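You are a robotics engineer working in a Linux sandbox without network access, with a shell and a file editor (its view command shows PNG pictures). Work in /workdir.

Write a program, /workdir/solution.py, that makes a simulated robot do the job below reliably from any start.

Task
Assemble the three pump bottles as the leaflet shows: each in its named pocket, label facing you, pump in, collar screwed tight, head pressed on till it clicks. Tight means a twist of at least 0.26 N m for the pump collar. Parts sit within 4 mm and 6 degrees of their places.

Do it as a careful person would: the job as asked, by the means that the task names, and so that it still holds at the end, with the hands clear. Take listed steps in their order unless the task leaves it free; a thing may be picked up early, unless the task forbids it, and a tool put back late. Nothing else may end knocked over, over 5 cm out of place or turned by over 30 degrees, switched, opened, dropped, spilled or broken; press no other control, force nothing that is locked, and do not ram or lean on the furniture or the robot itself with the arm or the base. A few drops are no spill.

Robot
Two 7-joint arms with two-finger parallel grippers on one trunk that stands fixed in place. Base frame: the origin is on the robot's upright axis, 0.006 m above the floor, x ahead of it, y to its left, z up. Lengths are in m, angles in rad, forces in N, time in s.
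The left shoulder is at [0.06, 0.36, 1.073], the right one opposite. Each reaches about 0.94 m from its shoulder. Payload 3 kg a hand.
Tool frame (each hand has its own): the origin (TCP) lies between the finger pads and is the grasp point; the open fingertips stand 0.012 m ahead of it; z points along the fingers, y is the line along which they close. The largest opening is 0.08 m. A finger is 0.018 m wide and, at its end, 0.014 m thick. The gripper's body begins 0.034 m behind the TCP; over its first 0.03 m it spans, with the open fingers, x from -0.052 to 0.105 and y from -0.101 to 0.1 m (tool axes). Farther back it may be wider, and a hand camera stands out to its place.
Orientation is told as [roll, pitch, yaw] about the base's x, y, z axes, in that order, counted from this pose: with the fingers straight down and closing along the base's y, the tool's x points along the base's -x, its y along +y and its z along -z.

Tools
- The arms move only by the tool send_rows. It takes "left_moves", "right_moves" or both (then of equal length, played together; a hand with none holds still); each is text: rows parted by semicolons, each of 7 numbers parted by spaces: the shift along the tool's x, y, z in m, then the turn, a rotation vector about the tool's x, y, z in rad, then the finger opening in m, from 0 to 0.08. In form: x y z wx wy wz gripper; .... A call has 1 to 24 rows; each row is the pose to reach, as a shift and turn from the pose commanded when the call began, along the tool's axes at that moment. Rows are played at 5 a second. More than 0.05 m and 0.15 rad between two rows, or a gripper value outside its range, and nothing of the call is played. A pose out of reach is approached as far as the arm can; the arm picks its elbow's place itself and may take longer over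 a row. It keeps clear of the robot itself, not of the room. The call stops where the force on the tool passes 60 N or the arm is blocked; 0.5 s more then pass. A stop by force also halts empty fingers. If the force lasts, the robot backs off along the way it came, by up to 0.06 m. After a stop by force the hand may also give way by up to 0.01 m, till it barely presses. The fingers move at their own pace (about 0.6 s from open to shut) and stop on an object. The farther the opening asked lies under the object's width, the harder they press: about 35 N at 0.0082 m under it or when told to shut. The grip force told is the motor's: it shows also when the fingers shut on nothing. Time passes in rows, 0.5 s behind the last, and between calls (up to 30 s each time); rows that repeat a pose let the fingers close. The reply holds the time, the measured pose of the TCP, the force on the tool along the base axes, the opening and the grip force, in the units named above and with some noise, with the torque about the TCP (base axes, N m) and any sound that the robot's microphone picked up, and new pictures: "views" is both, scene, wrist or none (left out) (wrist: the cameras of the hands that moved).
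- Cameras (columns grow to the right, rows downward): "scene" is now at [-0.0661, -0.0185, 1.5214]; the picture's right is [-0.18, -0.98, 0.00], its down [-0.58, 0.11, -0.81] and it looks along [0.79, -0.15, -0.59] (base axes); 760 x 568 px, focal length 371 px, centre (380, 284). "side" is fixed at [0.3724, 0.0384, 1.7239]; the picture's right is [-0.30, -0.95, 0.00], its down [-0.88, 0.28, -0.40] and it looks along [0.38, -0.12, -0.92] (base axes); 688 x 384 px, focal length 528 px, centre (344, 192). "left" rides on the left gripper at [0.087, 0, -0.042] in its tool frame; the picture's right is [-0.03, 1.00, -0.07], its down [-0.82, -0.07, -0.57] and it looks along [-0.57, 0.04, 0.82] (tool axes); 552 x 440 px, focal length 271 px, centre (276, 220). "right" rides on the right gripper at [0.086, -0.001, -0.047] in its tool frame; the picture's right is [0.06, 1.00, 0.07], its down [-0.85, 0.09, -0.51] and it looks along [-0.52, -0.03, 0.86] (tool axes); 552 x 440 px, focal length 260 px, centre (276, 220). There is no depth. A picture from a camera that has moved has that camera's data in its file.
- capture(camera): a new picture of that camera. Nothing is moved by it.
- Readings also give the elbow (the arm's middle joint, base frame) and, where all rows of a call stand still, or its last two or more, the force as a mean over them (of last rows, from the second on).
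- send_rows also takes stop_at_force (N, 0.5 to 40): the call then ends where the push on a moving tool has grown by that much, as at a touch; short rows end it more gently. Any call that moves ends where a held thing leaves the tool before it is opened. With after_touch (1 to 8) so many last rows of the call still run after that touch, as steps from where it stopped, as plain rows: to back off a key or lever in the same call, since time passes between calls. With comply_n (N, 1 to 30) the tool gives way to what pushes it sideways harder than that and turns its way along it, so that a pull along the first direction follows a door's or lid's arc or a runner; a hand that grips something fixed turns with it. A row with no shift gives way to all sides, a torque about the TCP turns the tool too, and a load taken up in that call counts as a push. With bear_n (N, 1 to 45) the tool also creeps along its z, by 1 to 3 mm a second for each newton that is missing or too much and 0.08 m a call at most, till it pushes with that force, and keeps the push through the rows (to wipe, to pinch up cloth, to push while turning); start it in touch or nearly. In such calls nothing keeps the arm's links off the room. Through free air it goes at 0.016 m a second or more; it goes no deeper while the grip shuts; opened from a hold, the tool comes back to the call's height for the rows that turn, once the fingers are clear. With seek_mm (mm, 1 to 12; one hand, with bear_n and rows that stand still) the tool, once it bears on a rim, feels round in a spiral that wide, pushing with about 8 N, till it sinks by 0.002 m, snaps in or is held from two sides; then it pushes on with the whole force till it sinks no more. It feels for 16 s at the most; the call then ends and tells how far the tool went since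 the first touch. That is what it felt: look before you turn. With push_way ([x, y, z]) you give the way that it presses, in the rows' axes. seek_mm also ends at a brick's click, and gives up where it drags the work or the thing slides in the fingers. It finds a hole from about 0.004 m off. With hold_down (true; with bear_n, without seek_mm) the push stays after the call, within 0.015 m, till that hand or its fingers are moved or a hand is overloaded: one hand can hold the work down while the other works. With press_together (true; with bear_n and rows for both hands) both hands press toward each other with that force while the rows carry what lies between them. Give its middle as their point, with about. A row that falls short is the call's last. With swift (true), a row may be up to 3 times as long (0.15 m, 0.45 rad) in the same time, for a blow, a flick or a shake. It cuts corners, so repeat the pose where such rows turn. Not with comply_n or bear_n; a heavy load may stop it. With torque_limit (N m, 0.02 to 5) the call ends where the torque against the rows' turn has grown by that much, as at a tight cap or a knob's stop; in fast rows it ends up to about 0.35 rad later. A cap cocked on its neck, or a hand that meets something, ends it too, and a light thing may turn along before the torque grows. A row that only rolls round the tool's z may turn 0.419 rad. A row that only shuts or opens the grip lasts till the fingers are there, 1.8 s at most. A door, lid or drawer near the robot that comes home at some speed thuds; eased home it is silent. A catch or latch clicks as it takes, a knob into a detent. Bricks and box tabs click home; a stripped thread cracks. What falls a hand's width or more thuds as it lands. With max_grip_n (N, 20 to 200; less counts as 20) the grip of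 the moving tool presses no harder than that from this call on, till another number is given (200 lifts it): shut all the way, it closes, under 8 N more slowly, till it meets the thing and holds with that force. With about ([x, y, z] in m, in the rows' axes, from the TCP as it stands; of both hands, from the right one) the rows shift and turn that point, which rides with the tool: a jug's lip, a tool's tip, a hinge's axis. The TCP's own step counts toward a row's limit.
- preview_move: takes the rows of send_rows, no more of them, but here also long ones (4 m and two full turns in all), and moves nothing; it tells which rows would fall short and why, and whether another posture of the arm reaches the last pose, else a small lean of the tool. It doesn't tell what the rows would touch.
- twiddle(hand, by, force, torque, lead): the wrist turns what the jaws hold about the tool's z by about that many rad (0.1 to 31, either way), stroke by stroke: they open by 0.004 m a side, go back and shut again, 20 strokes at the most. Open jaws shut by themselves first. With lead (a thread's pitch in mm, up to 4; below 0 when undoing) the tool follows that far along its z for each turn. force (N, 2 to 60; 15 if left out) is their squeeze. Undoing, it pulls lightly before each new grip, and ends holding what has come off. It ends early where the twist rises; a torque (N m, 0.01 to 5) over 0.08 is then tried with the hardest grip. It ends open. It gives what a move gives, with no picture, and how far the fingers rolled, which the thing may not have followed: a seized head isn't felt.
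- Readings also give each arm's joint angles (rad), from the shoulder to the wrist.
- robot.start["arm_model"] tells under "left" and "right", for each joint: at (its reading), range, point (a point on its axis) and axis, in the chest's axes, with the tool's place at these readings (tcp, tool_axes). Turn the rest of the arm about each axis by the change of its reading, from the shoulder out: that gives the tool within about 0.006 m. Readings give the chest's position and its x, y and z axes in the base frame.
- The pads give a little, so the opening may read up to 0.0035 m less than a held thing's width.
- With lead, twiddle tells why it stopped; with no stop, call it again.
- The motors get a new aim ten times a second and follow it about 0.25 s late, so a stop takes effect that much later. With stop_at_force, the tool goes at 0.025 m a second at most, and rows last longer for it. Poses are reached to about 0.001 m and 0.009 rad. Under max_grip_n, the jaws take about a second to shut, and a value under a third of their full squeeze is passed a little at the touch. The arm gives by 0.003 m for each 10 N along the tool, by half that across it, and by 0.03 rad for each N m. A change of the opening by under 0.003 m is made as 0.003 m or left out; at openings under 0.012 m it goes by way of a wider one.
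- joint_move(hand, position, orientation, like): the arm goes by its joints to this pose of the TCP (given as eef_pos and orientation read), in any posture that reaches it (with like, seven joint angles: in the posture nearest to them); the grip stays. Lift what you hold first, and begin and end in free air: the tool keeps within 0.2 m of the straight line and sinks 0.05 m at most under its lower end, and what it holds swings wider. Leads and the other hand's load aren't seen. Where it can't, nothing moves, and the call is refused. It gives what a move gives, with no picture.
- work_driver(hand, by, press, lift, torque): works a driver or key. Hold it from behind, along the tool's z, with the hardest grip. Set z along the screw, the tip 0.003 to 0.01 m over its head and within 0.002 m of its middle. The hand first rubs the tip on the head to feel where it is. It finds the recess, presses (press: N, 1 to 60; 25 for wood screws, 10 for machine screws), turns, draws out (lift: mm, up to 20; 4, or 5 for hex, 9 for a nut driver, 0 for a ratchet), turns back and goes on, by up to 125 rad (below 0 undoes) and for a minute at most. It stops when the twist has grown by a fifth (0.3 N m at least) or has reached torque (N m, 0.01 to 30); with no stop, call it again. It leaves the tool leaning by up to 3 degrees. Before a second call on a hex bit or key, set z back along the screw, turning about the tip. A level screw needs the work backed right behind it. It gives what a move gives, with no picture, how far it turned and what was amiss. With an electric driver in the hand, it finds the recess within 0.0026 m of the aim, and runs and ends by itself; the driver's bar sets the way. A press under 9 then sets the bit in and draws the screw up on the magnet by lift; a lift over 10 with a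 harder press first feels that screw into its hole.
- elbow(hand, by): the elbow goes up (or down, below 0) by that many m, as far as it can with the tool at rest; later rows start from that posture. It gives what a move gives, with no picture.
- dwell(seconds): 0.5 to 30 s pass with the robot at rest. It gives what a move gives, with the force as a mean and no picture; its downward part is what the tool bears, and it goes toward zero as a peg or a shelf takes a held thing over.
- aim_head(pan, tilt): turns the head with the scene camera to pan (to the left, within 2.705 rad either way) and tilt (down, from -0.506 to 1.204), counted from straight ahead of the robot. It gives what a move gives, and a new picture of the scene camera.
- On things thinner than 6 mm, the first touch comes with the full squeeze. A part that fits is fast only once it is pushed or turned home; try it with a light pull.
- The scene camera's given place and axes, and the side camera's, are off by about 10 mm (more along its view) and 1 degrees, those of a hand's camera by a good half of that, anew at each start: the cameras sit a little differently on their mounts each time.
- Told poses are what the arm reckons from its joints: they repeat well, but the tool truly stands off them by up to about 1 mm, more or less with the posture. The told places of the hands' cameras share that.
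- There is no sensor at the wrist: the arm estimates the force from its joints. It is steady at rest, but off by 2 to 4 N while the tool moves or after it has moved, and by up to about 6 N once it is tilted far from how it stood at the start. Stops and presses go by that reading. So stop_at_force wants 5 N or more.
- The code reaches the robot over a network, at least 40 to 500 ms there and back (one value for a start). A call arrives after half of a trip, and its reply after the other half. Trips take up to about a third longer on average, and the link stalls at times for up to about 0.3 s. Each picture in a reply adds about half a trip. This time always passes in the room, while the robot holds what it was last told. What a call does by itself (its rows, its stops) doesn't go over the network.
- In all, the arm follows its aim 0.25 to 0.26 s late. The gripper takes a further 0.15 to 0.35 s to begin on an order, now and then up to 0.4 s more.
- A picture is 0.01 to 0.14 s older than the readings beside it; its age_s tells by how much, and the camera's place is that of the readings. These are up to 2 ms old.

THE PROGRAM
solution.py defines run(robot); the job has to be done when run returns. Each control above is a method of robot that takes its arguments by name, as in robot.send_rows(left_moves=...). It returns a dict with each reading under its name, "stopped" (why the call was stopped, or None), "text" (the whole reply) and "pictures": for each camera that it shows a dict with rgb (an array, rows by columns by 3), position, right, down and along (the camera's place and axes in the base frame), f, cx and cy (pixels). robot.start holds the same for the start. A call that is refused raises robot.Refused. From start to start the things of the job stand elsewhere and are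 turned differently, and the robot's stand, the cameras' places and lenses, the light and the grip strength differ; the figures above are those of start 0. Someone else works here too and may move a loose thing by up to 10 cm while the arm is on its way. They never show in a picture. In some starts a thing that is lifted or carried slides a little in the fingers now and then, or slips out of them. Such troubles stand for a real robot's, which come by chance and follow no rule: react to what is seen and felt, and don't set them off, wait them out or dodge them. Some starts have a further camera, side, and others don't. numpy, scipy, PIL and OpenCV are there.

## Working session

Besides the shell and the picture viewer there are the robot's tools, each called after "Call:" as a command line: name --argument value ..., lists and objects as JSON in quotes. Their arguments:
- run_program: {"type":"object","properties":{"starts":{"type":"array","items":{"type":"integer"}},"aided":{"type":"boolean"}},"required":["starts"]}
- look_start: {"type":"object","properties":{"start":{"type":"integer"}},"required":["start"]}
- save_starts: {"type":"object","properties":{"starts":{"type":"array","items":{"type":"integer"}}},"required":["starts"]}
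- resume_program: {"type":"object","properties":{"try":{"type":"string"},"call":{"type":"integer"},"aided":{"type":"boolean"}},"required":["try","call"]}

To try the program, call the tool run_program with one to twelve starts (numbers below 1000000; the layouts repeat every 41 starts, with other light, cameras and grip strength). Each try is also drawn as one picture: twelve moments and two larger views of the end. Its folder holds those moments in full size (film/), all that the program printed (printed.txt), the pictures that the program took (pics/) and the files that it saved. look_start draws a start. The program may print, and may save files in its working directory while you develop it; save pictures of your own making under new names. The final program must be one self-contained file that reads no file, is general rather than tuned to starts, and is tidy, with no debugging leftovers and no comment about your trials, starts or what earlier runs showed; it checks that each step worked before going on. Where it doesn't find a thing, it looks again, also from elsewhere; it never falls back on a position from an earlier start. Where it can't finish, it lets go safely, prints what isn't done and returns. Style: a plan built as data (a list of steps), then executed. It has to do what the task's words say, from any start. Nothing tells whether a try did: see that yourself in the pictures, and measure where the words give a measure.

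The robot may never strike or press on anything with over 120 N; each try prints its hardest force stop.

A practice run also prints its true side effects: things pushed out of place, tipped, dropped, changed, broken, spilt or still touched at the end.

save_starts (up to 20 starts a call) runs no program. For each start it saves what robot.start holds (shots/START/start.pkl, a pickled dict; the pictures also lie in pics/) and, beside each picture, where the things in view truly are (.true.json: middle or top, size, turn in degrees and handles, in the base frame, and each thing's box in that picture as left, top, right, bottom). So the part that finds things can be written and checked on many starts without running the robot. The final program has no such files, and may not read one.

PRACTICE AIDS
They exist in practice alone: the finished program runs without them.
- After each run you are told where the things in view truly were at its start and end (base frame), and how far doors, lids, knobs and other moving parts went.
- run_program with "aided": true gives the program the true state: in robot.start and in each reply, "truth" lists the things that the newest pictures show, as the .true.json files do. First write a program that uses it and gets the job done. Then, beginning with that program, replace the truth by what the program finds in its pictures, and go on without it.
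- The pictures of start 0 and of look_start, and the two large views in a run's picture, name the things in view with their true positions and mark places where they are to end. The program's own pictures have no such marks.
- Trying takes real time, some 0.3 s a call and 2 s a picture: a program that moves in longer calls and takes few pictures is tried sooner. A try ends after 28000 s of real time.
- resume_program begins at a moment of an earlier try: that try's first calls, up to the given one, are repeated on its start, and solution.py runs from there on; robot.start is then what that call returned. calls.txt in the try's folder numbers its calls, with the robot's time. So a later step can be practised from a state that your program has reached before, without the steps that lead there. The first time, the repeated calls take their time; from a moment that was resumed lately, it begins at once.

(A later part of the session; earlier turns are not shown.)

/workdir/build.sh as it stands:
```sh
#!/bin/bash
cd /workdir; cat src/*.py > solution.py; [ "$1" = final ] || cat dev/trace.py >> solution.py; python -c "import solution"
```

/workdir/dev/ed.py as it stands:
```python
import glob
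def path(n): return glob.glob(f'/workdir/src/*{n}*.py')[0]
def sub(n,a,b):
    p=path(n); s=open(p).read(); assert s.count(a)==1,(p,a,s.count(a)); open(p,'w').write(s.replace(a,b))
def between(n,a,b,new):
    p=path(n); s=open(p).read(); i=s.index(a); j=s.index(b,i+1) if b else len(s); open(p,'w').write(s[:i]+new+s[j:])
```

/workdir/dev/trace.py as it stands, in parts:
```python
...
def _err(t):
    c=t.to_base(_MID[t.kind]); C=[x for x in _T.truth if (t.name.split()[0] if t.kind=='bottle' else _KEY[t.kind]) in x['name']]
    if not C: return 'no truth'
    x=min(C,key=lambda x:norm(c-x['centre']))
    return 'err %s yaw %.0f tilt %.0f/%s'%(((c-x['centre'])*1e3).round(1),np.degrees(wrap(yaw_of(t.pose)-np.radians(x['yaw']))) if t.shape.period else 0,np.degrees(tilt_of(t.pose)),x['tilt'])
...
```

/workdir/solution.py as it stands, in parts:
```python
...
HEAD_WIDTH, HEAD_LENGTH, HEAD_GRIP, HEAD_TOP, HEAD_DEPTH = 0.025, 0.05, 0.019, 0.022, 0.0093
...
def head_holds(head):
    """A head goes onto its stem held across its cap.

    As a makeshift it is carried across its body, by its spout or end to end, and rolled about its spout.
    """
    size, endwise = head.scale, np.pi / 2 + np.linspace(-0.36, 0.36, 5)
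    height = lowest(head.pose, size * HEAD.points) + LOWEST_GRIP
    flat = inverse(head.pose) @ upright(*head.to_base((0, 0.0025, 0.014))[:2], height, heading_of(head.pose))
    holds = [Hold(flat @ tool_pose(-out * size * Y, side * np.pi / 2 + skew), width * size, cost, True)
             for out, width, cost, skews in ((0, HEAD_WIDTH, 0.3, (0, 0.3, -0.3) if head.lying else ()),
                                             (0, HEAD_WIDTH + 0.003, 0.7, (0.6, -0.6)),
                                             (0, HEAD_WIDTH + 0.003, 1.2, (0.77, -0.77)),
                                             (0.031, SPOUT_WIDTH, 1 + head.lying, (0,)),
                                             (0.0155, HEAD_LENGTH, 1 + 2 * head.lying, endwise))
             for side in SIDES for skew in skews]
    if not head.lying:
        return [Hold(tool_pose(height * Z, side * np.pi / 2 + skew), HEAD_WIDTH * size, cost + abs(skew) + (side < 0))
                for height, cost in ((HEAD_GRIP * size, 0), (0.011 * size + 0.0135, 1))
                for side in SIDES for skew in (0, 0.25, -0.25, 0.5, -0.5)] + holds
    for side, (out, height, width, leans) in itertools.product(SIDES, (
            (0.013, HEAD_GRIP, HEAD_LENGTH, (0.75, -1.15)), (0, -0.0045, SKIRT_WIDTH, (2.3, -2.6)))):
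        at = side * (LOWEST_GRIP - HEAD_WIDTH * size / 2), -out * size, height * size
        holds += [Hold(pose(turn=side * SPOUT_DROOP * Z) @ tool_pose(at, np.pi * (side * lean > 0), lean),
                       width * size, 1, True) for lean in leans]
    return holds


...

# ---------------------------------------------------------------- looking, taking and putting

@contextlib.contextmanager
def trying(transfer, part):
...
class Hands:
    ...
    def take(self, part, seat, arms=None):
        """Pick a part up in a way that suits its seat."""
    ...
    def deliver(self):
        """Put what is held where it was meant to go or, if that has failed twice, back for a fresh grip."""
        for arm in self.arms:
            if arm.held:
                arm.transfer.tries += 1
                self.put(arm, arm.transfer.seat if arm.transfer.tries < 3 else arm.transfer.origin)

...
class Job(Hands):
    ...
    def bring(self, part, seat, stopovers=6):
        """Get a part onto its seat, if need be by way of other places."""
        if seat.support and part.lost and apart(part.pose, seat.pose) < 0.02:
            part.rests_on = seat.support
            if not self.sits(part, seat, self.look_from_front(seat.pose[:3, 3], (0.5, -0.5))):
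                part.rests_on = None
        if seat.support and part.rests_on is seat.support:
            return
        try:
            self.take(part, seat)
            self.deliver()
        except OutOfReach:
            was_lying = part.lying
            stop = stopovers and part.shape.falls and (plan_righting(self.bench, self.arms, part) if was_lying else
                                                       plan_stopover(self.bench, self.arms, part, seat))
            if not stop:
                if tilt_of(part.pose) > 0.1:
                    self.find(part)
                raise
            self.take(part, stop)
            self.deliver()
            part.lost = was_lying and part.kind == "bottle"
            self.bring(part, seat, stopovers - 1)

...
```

```bash
cd /workdir && grep -E "STEP|!!|spot (second|third) head|plan (second|third) head [lr]|take.grip|let_go.release" runs/082_start329/trace.txt | cut -c1-150 | sed 's/no truth//; s/ F \[.*\] M [-0-9.]*//' | awk 'NR<=95'
```

```text
== STEP 17 put the middle head on after call 0
   plan second head right cost 0.4 lean 0.0 at [0.    0.    0.018] way [0. 0. 1.] 0.5s
   plan second head right cost 0.4 lean 0.0 at [0.    0.    0.018] way [0. 0. 1.] 0.5s
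   spot second head False 0.72 moved [0. 0. 0.] 0.0  1.9s
   spot second head True 0.69 moved [-29.1  51.3  20.9] -108.3  12.9s
   plan second head right cost 6.2 lean 2.8 at [-0.005   0.0012 -0.0043] way [0. 0. 1.] 0.7s
   plan second head right cost 6.2 lean 2.8 at [-0.005   0.0012 -0.0043] way [0. 0. 1.] 0.7s
   spot second head True 0.71 moved [0. 0. 0.] -90.0  1.9s
!! Trying to put the middle head on: the fingers met something on their way to the second head.
26 812.6 r bring.take.grip [0.6621, -0.2836, 0.7554] [-0.007, 0.101, 1.663] w 0.0262 50
30 821.5 r put.let_go.release [0.6912, -0.2416, 0.7555] [-0.002, 0.098, 0.276] w 0.0521 0
38 869.0 r bring.take.grip [0.702, -0.2366, 0.7556] [-0.002, 0.918, 2.486] w 0.0464 50
43 880.3 r put.let_go.release [0.6841, -0.2092, 0.7583] [-0.003, -0.45, -0.529] w 0.0726 0
51 896.2 r bring.take.grip [0.6913, -0.2014, 0.7554] [-0.002, -0.302, 0.738] w 0.0224 50
63 918.7 r put.let_go.release [0.6552, 0.0351, 0.8954] [-0.002, -0.302, -0.56] w 0.0483 0
== STEP 18 press the middle head home after call 66
== STEP 19 point the middle spout to the front after call 72
77 939.5 r aim_spout.let_go.release [0.6568, 0.0379, 0.8961] [-0.005, -0.002, -0.056] w 0.0483 0
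== STEP 20 put the right head on after call 80
   plan second head right cost 2.7 lean 2.3 at [ 0.005   0.0012 -0.0043] way [0. 0. 1.] 2.1s
   plan second head right cost 2.7 lean 2.3 at [ 0.005   0.0012 -0.0043] way [0. 0. 1.] 2.2s
   spot second head True 0.77 moved [-0. -0.  0.] 71.6  2.0s
85 985.7 r bring.take.grip [0.6524, -0.2998, 0.7639] [-0.003, 0.838, 2.136] w 0.0159 50
89 994.1 r put.let_go.release [0.661, -0.349, 0.7636] [0.002, -0.45, 0.52] w 0.0418 0
   spot second head True 0.69 moved [-8.2 -4.1 -8.6] -0.4  2.0s
   plan second head right cost 0.6 lean 1.3 at [0.0042 0.0034 0.0145] way [0. 0. 1.] 2.6s
   plan second head right cost 0.6 lean 1.3 at [0.0042 0.0034 0.0145] way [0. 0. 1.] 2.8s
   spot second head True 0.77 moved [-0.4 -0.3 -0. ] 0.0  1.9s
97 1040.4 r bring.take.grip [0.6665, -0.3468, 0.755] [-0.004, 0.005, 2.326] w 0.0205 50
102 1051.9 r put.let_go.release [0.6659, -0.3389, 0.7535] [-0.002, 0.004, -0.286] w 0.0467 0
   spot second head True 0.75 moved [-6.4  0.7  3.8] 14.7  2.0s
   plan second head right cost 0.6 lean 1.6 at [0.0041 0.0034 0.0133] way [0. 0. 1.] 2.3s
   plan second head right cost 0.6 lean 1.6 at [0.0041 0.0034 0.0133] way [0. 0. 1.] 2.1s
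   spot second head True 0.73 moved [-0.9 -0.4 -0. ] 0.8  1.9s
111 1100.2 r bring.take.grip [0.6611, -0.3416, 0.755] [-0.002, -0.002, 2.589] w 0.0205 50
115 1110.0 r put.let_go.release [0.6645, -0.2033, 0.7551] [-0.002, 0.003, 0.744] w 0.0462 0
   spot second head True 0.74 moved [-6.8 -1.8  0. ] -15.7  1.8s
   plan second head right cost 0.3 lean 1.6 at [0.0041 0.0034 0.0133] way [0. 0. 1.] 1.6s
   plan second head right cost 0.3 lean 1.6 at [0.0041 0.0034 0.0133] way [0. 0. 1.] 1.8s
   spot second head True 0.78 moved [ 0.5  0.3 -0. ] -0.0  1.9s
123 1153.8 r bring.take.grip [0.6607, -0.201, 0.7545] [0.005, -0.004, 0.475] w 0.0208 50
127 1161.1 r put.let_go.release [0.6645, -0.2025, 0.7542] [0.002, -0.002, 0.746] w 0.0464 0
   spot second head True 0.72 moved [-7.  -1.3  0. ] -17.5  2.1s
   plan second head right cost 0.3 lean 1.6 at [0.0041 0.0034 0.0133] way [0. 0. 1.] 1.8s
   plan second head right cost 0.3 lean 1.6 at [0.0041 0.0034 0.0133] way [0. 0. 1.] 1.8s
   spot second head True 0.77 moved [ 0.  -0.2 -0. ] 0.3  2.0s
135 1205.4 r bring.take.grip [0.6602, -0.2012, 0.7545] [-0.003, 0.002, 0.445] w 0.0205 50
139 1213.1 r put.let_go.release [0.6647, -0.2019, 0.7546] [-0.003, 0.004, 0.752] w 0.0464 0
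   spot second head True 0.72 moved [-5.5 -0.8  0. ] -17.9  2.0s
   plan second head right cost 0.3 lean 1.6 at [0.0041 0.0034 0.0133] way [0. 0. 1.] 2.2s
   plan second head right cost 0.3 lean 1.6 at [0.0041 0.0034 0.0133] way [0. 0. 1.] 2.0s
   spot second head True 0.77 moved [-0.3  0.  -0. ] 0.6  2.1s
147 1257.3 r bring.take.grip [0.661, -0.1999, 0.7551] [0.002, 0.002, 0.445] w 0.0203 50
151 1264.8 r put.let_go.release [0.6638, -0.2025, 0.7553] [0.002, 0.002, 0.749] w 0.0462 0
   spot second head True 0.72 moved [-6.9 -1.1  0. ] -17.4  2.0s
   spot second head True 0.67 moved [ 0.6  0.3 -0. ] 0.4  12.7s
!! Trying to put the right head on: no hand can bring the second head to its place.
   plan second head right cost 0.3 lean 1.6 at [0.0041 0.0034 0.0133] way [0. 0. 1.] 1.7s
   plan second head right cost 0.3 lean 1.6 at [0.0041 0.0034 0.0133] way [0. 0. 1.] 1.8s
   spot second head True 0.78 moved [-0.4 -0.6  0. ] -0.2  1.9s
164 1331.2 r bring.take.grip [0.6606, -0.2013, 0.7551] [0.0, -0.002, 0.443] w 0.0203 50
168 1338.6 r put.let_go.release [0.6646, -0.2026, 0.7553] [-0.001, -0.002, 0.742] w 0.0462 0
   spot second head True 0.71 moved [-6.3 -1.   0. ] -17.3  2.1s
   plan second head right cost 0.3 lean 1.6 at [0.0041 0.0034 0.0133] way [0. 0. 1.] 2.0s
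   plan second head right cost 0.3 lean 1.6 at [0.0041 0.0034 0.0133] way [0. 0. 1.] 1.9s
   spot second head True 0.79 moved [ 0.4  0.1 -0. ] 0.4  1.8s
176 1383.1 r bring.take.grip [0.6614, -0.2007, 0.7549] [0.001, 0.002, 0.454] w 0.0203 50
180 1390.6 r put.let_go.release [0.6647, -0.2029, 0.7549] [0.0, 0.002, 0.747] w 0.0462 0
   spot second head True 0.71 moved [-6.6 -1.8  0. ] -16.6  2.0s
   plan second head right cost 0.3 lean 1.6 at [0.0041 0.0034 0.0133] way [0. 0. 1.] 2.0s
   plan second head right cost 0.3 lean 1.6 at [0.0041 0.0034 0.0133] way [0. 0. 1.] 1.9s
   spot second head True 0.79 moved [0.4 0.3 0. ] 0.2  1.9s
188 1435.0 r bring.take.grip [0.6614, -0.2016, 0.7545] [-0.001, 0.0, 0.461] w 0.0205 50
192 1442.4 r put.let_go.release [0.6648, -0.2024, 0.7545] [-0.002, 0.0, 0.745] w 0.0464 0
   spot second head True 0.70 moved [-7.1 -2.2  0. ] -19.2  2.0s
   plan second head right cost 0.3 lean 1.6 at [0.0041 0.0034 0.0133] way [0. 0. 1.] 1.7s
   plan second head right cost 0.3 lean 1.6 at [0.0041 0.0034 0.0133] way [0. 0. 1.] 1.8s
   spot second head True 0.77 moved [ 0.4  0.  -0. ] 0.5  1.8s
200 1486.3 r bring.take.grip [0.6611, -0.2018, 0.7546] [-0.002, 0.0, 0.421] w 0.0205 50
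204 1493.6 r put.let_go.release [0.6651, -0.2028, 0.7545] [0.004, -0.003, 0.745] w 0.0464 0
   spot second head True 0.73 moved [-5.8 -1.7  0. ] -18.3  2.1s
   plan second head right cost 0.3 lean 1.6 at [0.0041 0.0034 0.0133] way [0. 0. 1.] 1.9s
   plan second head right cost 0.3 lean 1.6 at [0.0041 0.0034 0.0133] way [0. 0. 1.] 2.0s
   spot second head True 0.77 moved [0.2 0.2 0. ] 0.3  1.7s
212 1537.8 r bring.take.grip [0.6617, -0.2005, 0.7544] [0.002, -0.002, 0.43] w 0.0205 50
216 1545.4 r put.let_go.release [0.6644, -0.2015, 0.7544] [0.001, 0.002, 0.749] w 0.0464 0
   spot second head True 0.75 moved [-6.6 -0.9  0. ] -15.9  2.0s
   plan second head right cost 0.3 lean 1.6 at [0.0041 0.0034 0.0133] way [0. 0. 1.] 1.8s
   plan second head right cost 0.3 lean 1.6 at [0.0041 0.0034 0.0133] way [0. 0. 1.] 2.0s
   spot second head True 0.78 moved [ 0.3  0.  -0. ] 0.1  1.9s
224 1589.2 r bring.take.grip [0.6604, -0.2011, 0.7548] [0.0, -0.002, 0.475] w 0.0203 50
228 1596.6 r put.let_go.release [0.6638, -0.2033, 0.7551] [-0.002, 0.0, 0.747] w 0.0462 0
   spot second head True 0.74 moved [-6.5 -1.5  0. ] -15.7  2.1s
   spot second head True 0.69 moved [ 0.6 -0.2 -0. ] -1.3  13.7s
!! Trying to put the right head on: no hand can bring the second head to its place.
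```

```bash
cd /workdir/dev && python - <<'E'
from ed import *
sub('50','''((0, HEAD_WIDTH, 0.3, (0, 0.3, -0.3) if head.lying else ()),
''','''((0, HEAD_WIDTH, 0.3, (0,) if head.lying else ()),
                                             (0, HEAD_WIDTH, 0.7, (0.3, -0.3) if head.lying else ()),
''')
sub('70','''            self.take(part, stop)
            self.deliver()
            part.lost = was_lying and part.kind == "bottle"
''','''            arm = self.take(part, stop)
            self.deliver()
            part.lost = was_lying and part.kind == "bottle"
            if part.lying:
                part.failed_grips += (arm.transfer.tool,)
''')
sub('60','''looking, taking and putting

@contextlib''','''looking, taking and putting

@contextlib''')
E
cd .. && ./build.sh final && python dev/lint.py && cp solution.py dev/final_083.py && grep -n -i "truth\|open(\|pickle\|debug\|trace\|TODO" solution.py; tail -14 solution.py; wc solution.py
cd dev; (timeout 500 python z30.py 1 2 > /tmp/o1 2>&1 &)
```

```text
lines 2139 long []
unused ['run']
[1511]
            job.back_off()
    return False


def run(robot):
    job, undone = Job(robot), list(PLAN)
    while undone:
        due = list(itertools.takewhile(lambda step: step.any_order, undone)) or undone[:1]
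        done = next((step for step in due if carry_out(job, step)), None)
        if done is None:
            break
        undone.remove(done)
    job.withdraw()
    print(f"Not done: {'; '.join(step.what for step in undone)}." if undone else "The three bottles are assembled.")
  2139  12741 109611 solution.py
```

Call:
run_program --starts '[380,381]'

```text
start 380: the program ran to its end; ended at 995 s after 631 calls; force stops 0; side effects: none; picture: runs/083_start380/film.png
truly, at the start (base frame, m): stone bottle holder middle [0.84, 0.136, 0.751], turned 175.0 degrees; brown shampoo bottle middle [0.718, 0.484, 0.799], turned 71.0 degrees; pump with dip tube middle [0.824, -0.097, 0.822], turned 47.0 degrees; green conditioner bottle middle [0.766, 0.338, 0.799], turned -101.0 degrees; pump with dip tube middle [0.819, -0.177, 0.822], turned -83.0 degrees; blue body wash bottle middle [0.852, 0.401, 0.799], turned 62.0 degrees; pump with dip tube middle [0.814, -0.256, 0.822], turned -4.0 degrees; pump collar middle [0.763, -0.091, 0.746], turned -55.0 degrees; pump head middle [0.669, -0.066, 0.749], turned -76.0 degrees; pump collar middle [0.752, -0.152, 0.746], turned -86.0 degrees; pump head middle [0.681, -0.154, 0.749], turned -86.0 degrees; pump collar middle [0.747, -0.275, 0.746], turned -52.0 degrees; pump head middle [0.675, -0.274, 0.749], turned 65.0 degrees; pump tray middle [0.75, -0.172, 0.796], turned -94.0 degrees; bottle tray middle [0.791, 0.416, 0.74], turned -86.0 degrees
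truly, at the end (base frame, m): stone bottle holder middle [0.668, 0.128, 0.751], turned -96.0 degrees; brown shampoo bottle middle [0.678, 0.217, 0.805], turned -97.0 degrees; pump with dip tube middle [0.658, 0.039, 0.828], turned 57.0 degrees; green conditioner bottle middle [0.667, 0.128, 0.805], turned -96.0 degrees; pump with dip tube middle [0.677, 0.217, 0.828], turned -30.0 degrees; blue body wash bottle middle [0.658, 0.039, 0.805], turned -96.0 degrees; pump with dip tube middle [0.667, 0.128, 0.828], turned 37.0 degrees; pump collar middle [0.667, 0.128, 0.863], turned -85.0 degrees; pump head middle [0.645, 0.041, 0.907], turned -98.0 degrees; pump collar middle [0.678, 0.217, 0.863], turned -148.0 degrees; pump head middle [0.664, 0.219, 0.907], turned -96.0 degrees; pump collar middle [0.658, 0.039, 0.863], turned -88.0 degrees; pump head middle [0.654, 0.129, 0.907], turned -97.0 degrees
Trying to lay the right collar on: no hand can bring the first collar to its place.
The three bottles are assembled.

start 381: the program ran to its end; ended at 1134 s after 723 calls; force stops 0; side effects: none; picture: runs/083_start381/film.png
truly, at the start (base frame, m): stone bottle holder middle [0.727, 0.028, 0.767], turned 158.0 degrees; brown shampoo bottle middle [0.751, 0.363, 0.813], turned -38.0 degrees; pump with dip tube middle [0.772, -0.159, 0.834], turned 161.0 degrees; green conditioner bottle middle [0.657, 0.418, 0.813], turned 140.0 degrees; pump with dip tube middle [0.762, -0.235, 0.834], turned -33.0 degrees; blue body wash bottle middle [0.662, 0.303, 0.813], turned 41.0 degrees; pump with dip tube middle [0.752, -0.312, 0.834], turned -47.0 degrees; pump collar middle [0.705, -0.139, 0.762], turned -70.0 degrees; pump head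 middle [0.607, -0.149, 0.765], turned -44.0 degrees; pump collar middle [0.704, -0.225, 0.762], turned 140.0 degrees; pump head middle [0.607, -0.226, 0.765], turned 144.0 degrees; pump collar middle [0.678, -0.287, 0.762], turned 27.0 degrees; pump head middle [0.596, -0.308, 0.765], turned 64.0 degrees; pump tray middle [0.696, -0.227, 0.81], turned -97.0 degrees; bottle tray middle [0.711, 0.348, 0.756], turned -93.0 degrees
truly, at the end (base frame, m): stone bottle holder middle [0.558, 0.074, 0.767], turned -90.0 degrees; brown shampoo bottle middle [0.557, 0.16, 0.818], turned -90.0 degrees; pump with dip tube middle [0.557, 0.074, 0.84], turned -173.0 degrees; green conditioner bottle middle [0.558, 0.074, 0.818], turned -90.0 degrees; pump with dip tube middle [0.557, 0.16, 0.84], turned 23.0 degrees; blue body wash bottle middle [0.559, -0.012, 0.818], turned -90.0 degrees; pump with dip tube middle [0.559, -0.013, 0.84], turned -29.0 degrees; pump collar middle [0.558, 0.074, 0.874], turned -177.0 degrees; pump head middle [0.544, 0.074, 0.916], turned -89.0 degrees; pump collar middle [0.559, -0.012, 0.874], turned 14.0 degrees; pump head middle [0.545, -0.013, 0.916], turned -90.0 degrees; pump collar middle [0.557, 0.16, 0.874], turned -86.0 degrees; pump head middle [0.544, 0.16, 0.916], turned -90.0 degrees
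The three bottles are assembled.
```

```bash
cd /workdir && cmp solution.py dev/final_083.py && echo same && cat /tmp/o1; ls -la --time-style=full-iso runs/083_start380 runs/083_start381 | cut -c30-; head -c 600 runs/083_start381/calls.txt
```

```text
same
1 359 [-0.04 -0.04] t1.30 h0.6 r c1.0 w23 0.20>0.20 t1.30 +++ 75s | r c2.5 w47 0.25>-0.85 t0.20 +++ 79s | ON


 4096 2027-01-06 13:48:11.865667545 +0000 .
12288 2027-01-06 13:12:46.013589847 +0000 ..
13474 1970-01-01 00:00:00.000000000 +0000 calls.txt
 4096 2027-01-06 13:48:11.773667542 +0000 film
03639 1970-01-01 00:00:00.000000000 +0000 film.png
12288 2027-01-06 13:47:16.369249860 +0000 pics
  117 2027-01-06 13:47:41.349666430 +0000 printed.txt
09611 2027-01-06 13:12:45.627887636 +0000 solution.py



 4096 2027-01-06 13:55:53.161684405 +0000 .
12288 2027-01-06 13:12:46.013589847 +0000 ..
15509 1970-01-01 00:00:00.000000000 +0000 calls.txt
 4096 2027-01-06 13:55:52.949684397 +0000 film
96828 1970-01-01 00:00:00.000000000 +0000 film.png
12288 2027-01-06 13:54:55.124235406 +0000 pics
   33 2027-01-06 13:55:19.482519095 +0000 printed.txt
09611 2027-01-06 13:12:46.032139542 +0000 solution.py
1 1.9 s send_rows
2 4.3 s joint_move
3 6.6 s send_rows
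4 6.8 s capture
5 9.1 s send_rows
6 9.3 s capture
7 10.9 s send_rows
8 12.6 s joint_move
9 15.7 s send_rows
10 15.9 s capture
11 19.0 s send_rows
12 19.2 s capture
13 38.5 s send_rows
14 38.8 s capture
15 41.2 s send_rows
16 41.5 s capture
17 43.9 s send_rows
18 44.1 s capture
19 46.6 s send_rows
20 48.2 s joint_move
21 52.4 s send_rows
22 52.6 s capture
23 54.9 s send_rows
24 55.1 s capture
25 58.1 s send_rows
26 58.3 s capture
27 64.1 s send_rows
28 66.4 s send_rows
29 69.8 s send_rows
30 71.7 s send_rows
31 72.9 s send_rows
32 77.5 s se
```

View /workdir/runs/083_start381/film.png

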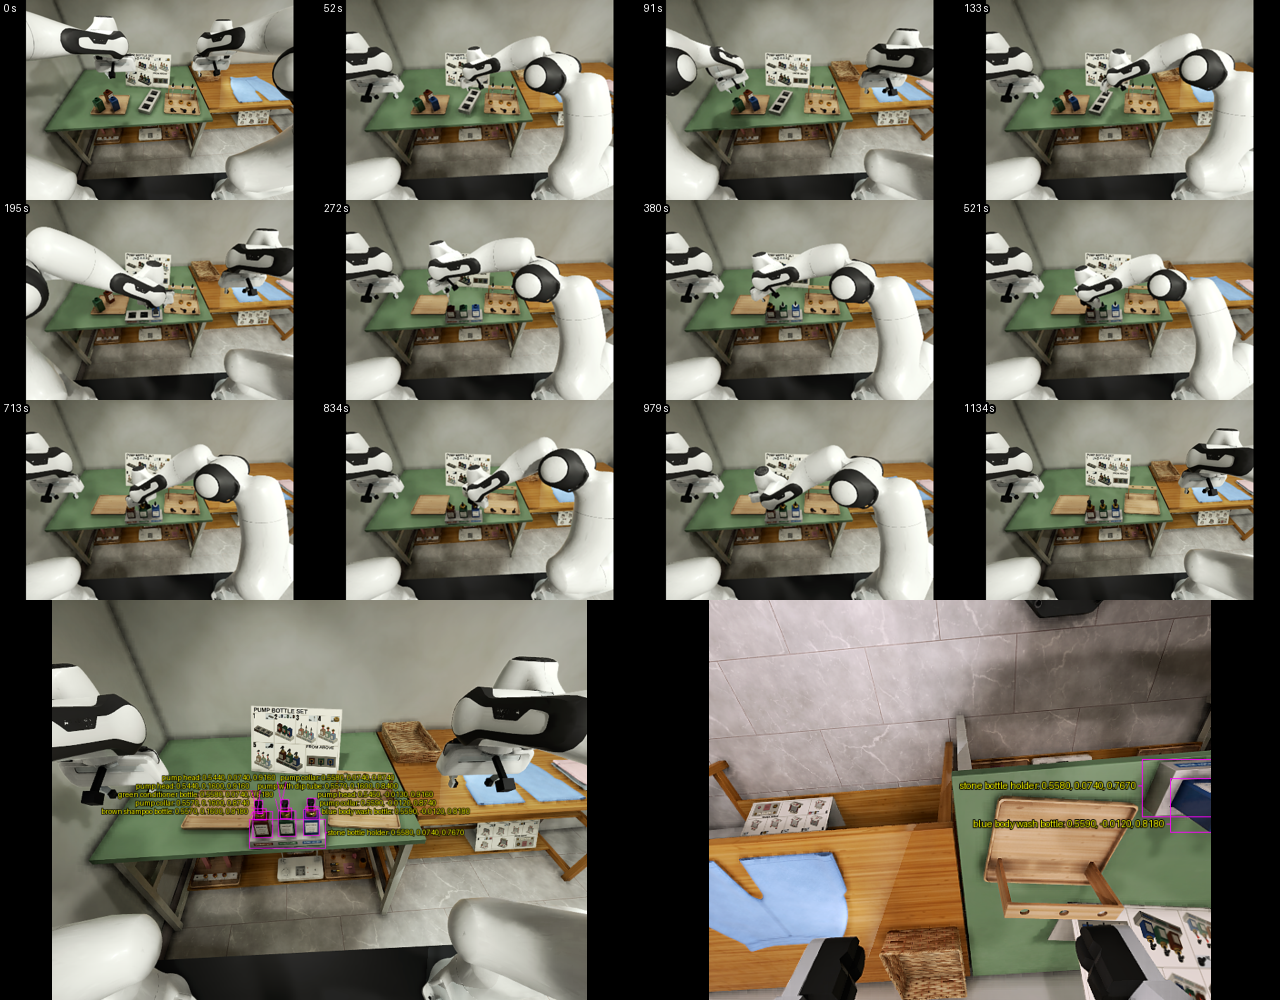

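View /workdir/runs/083_start380/film.png

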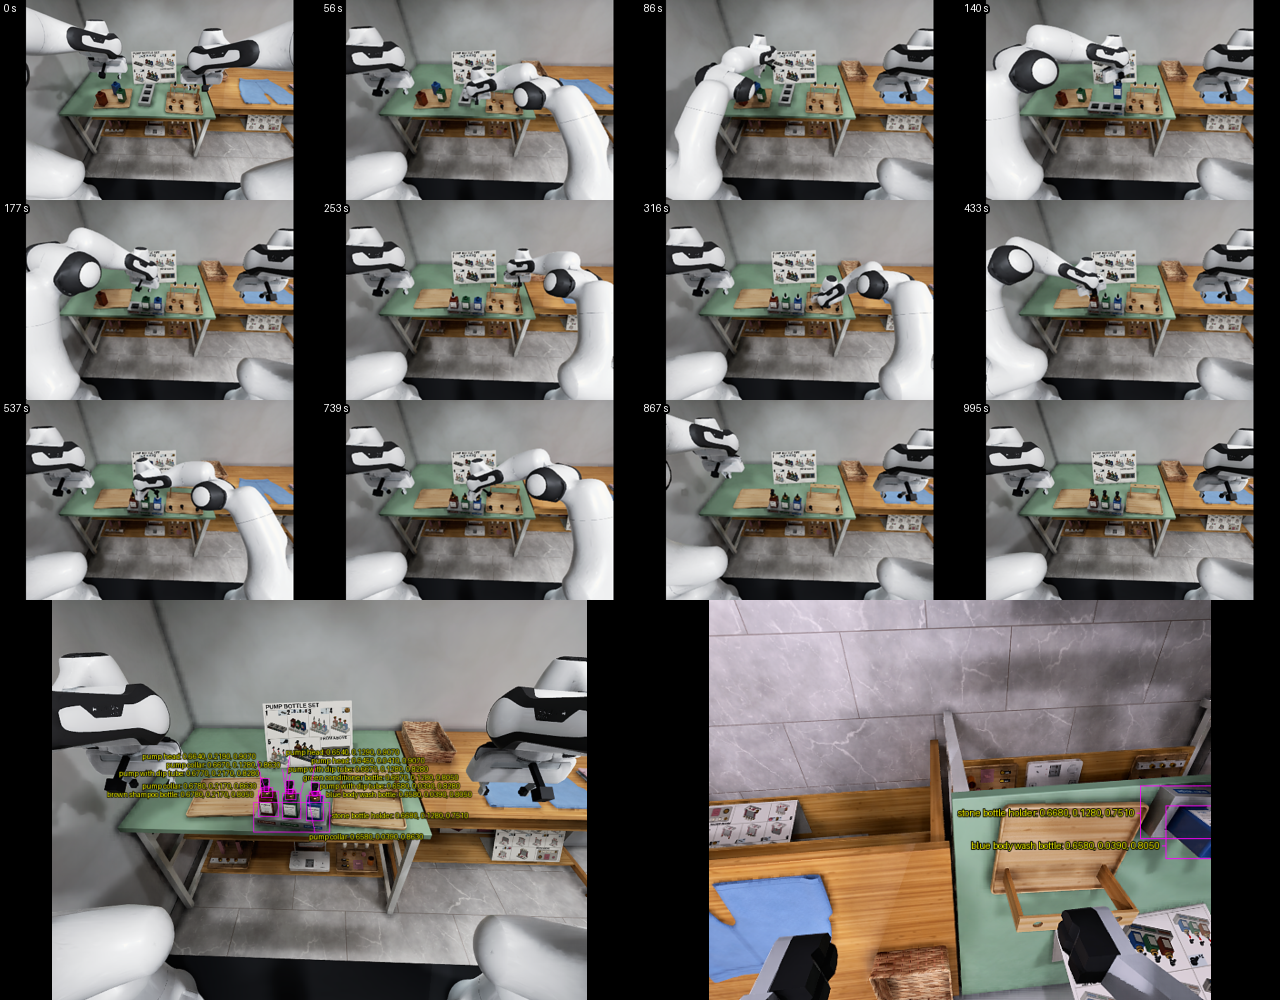

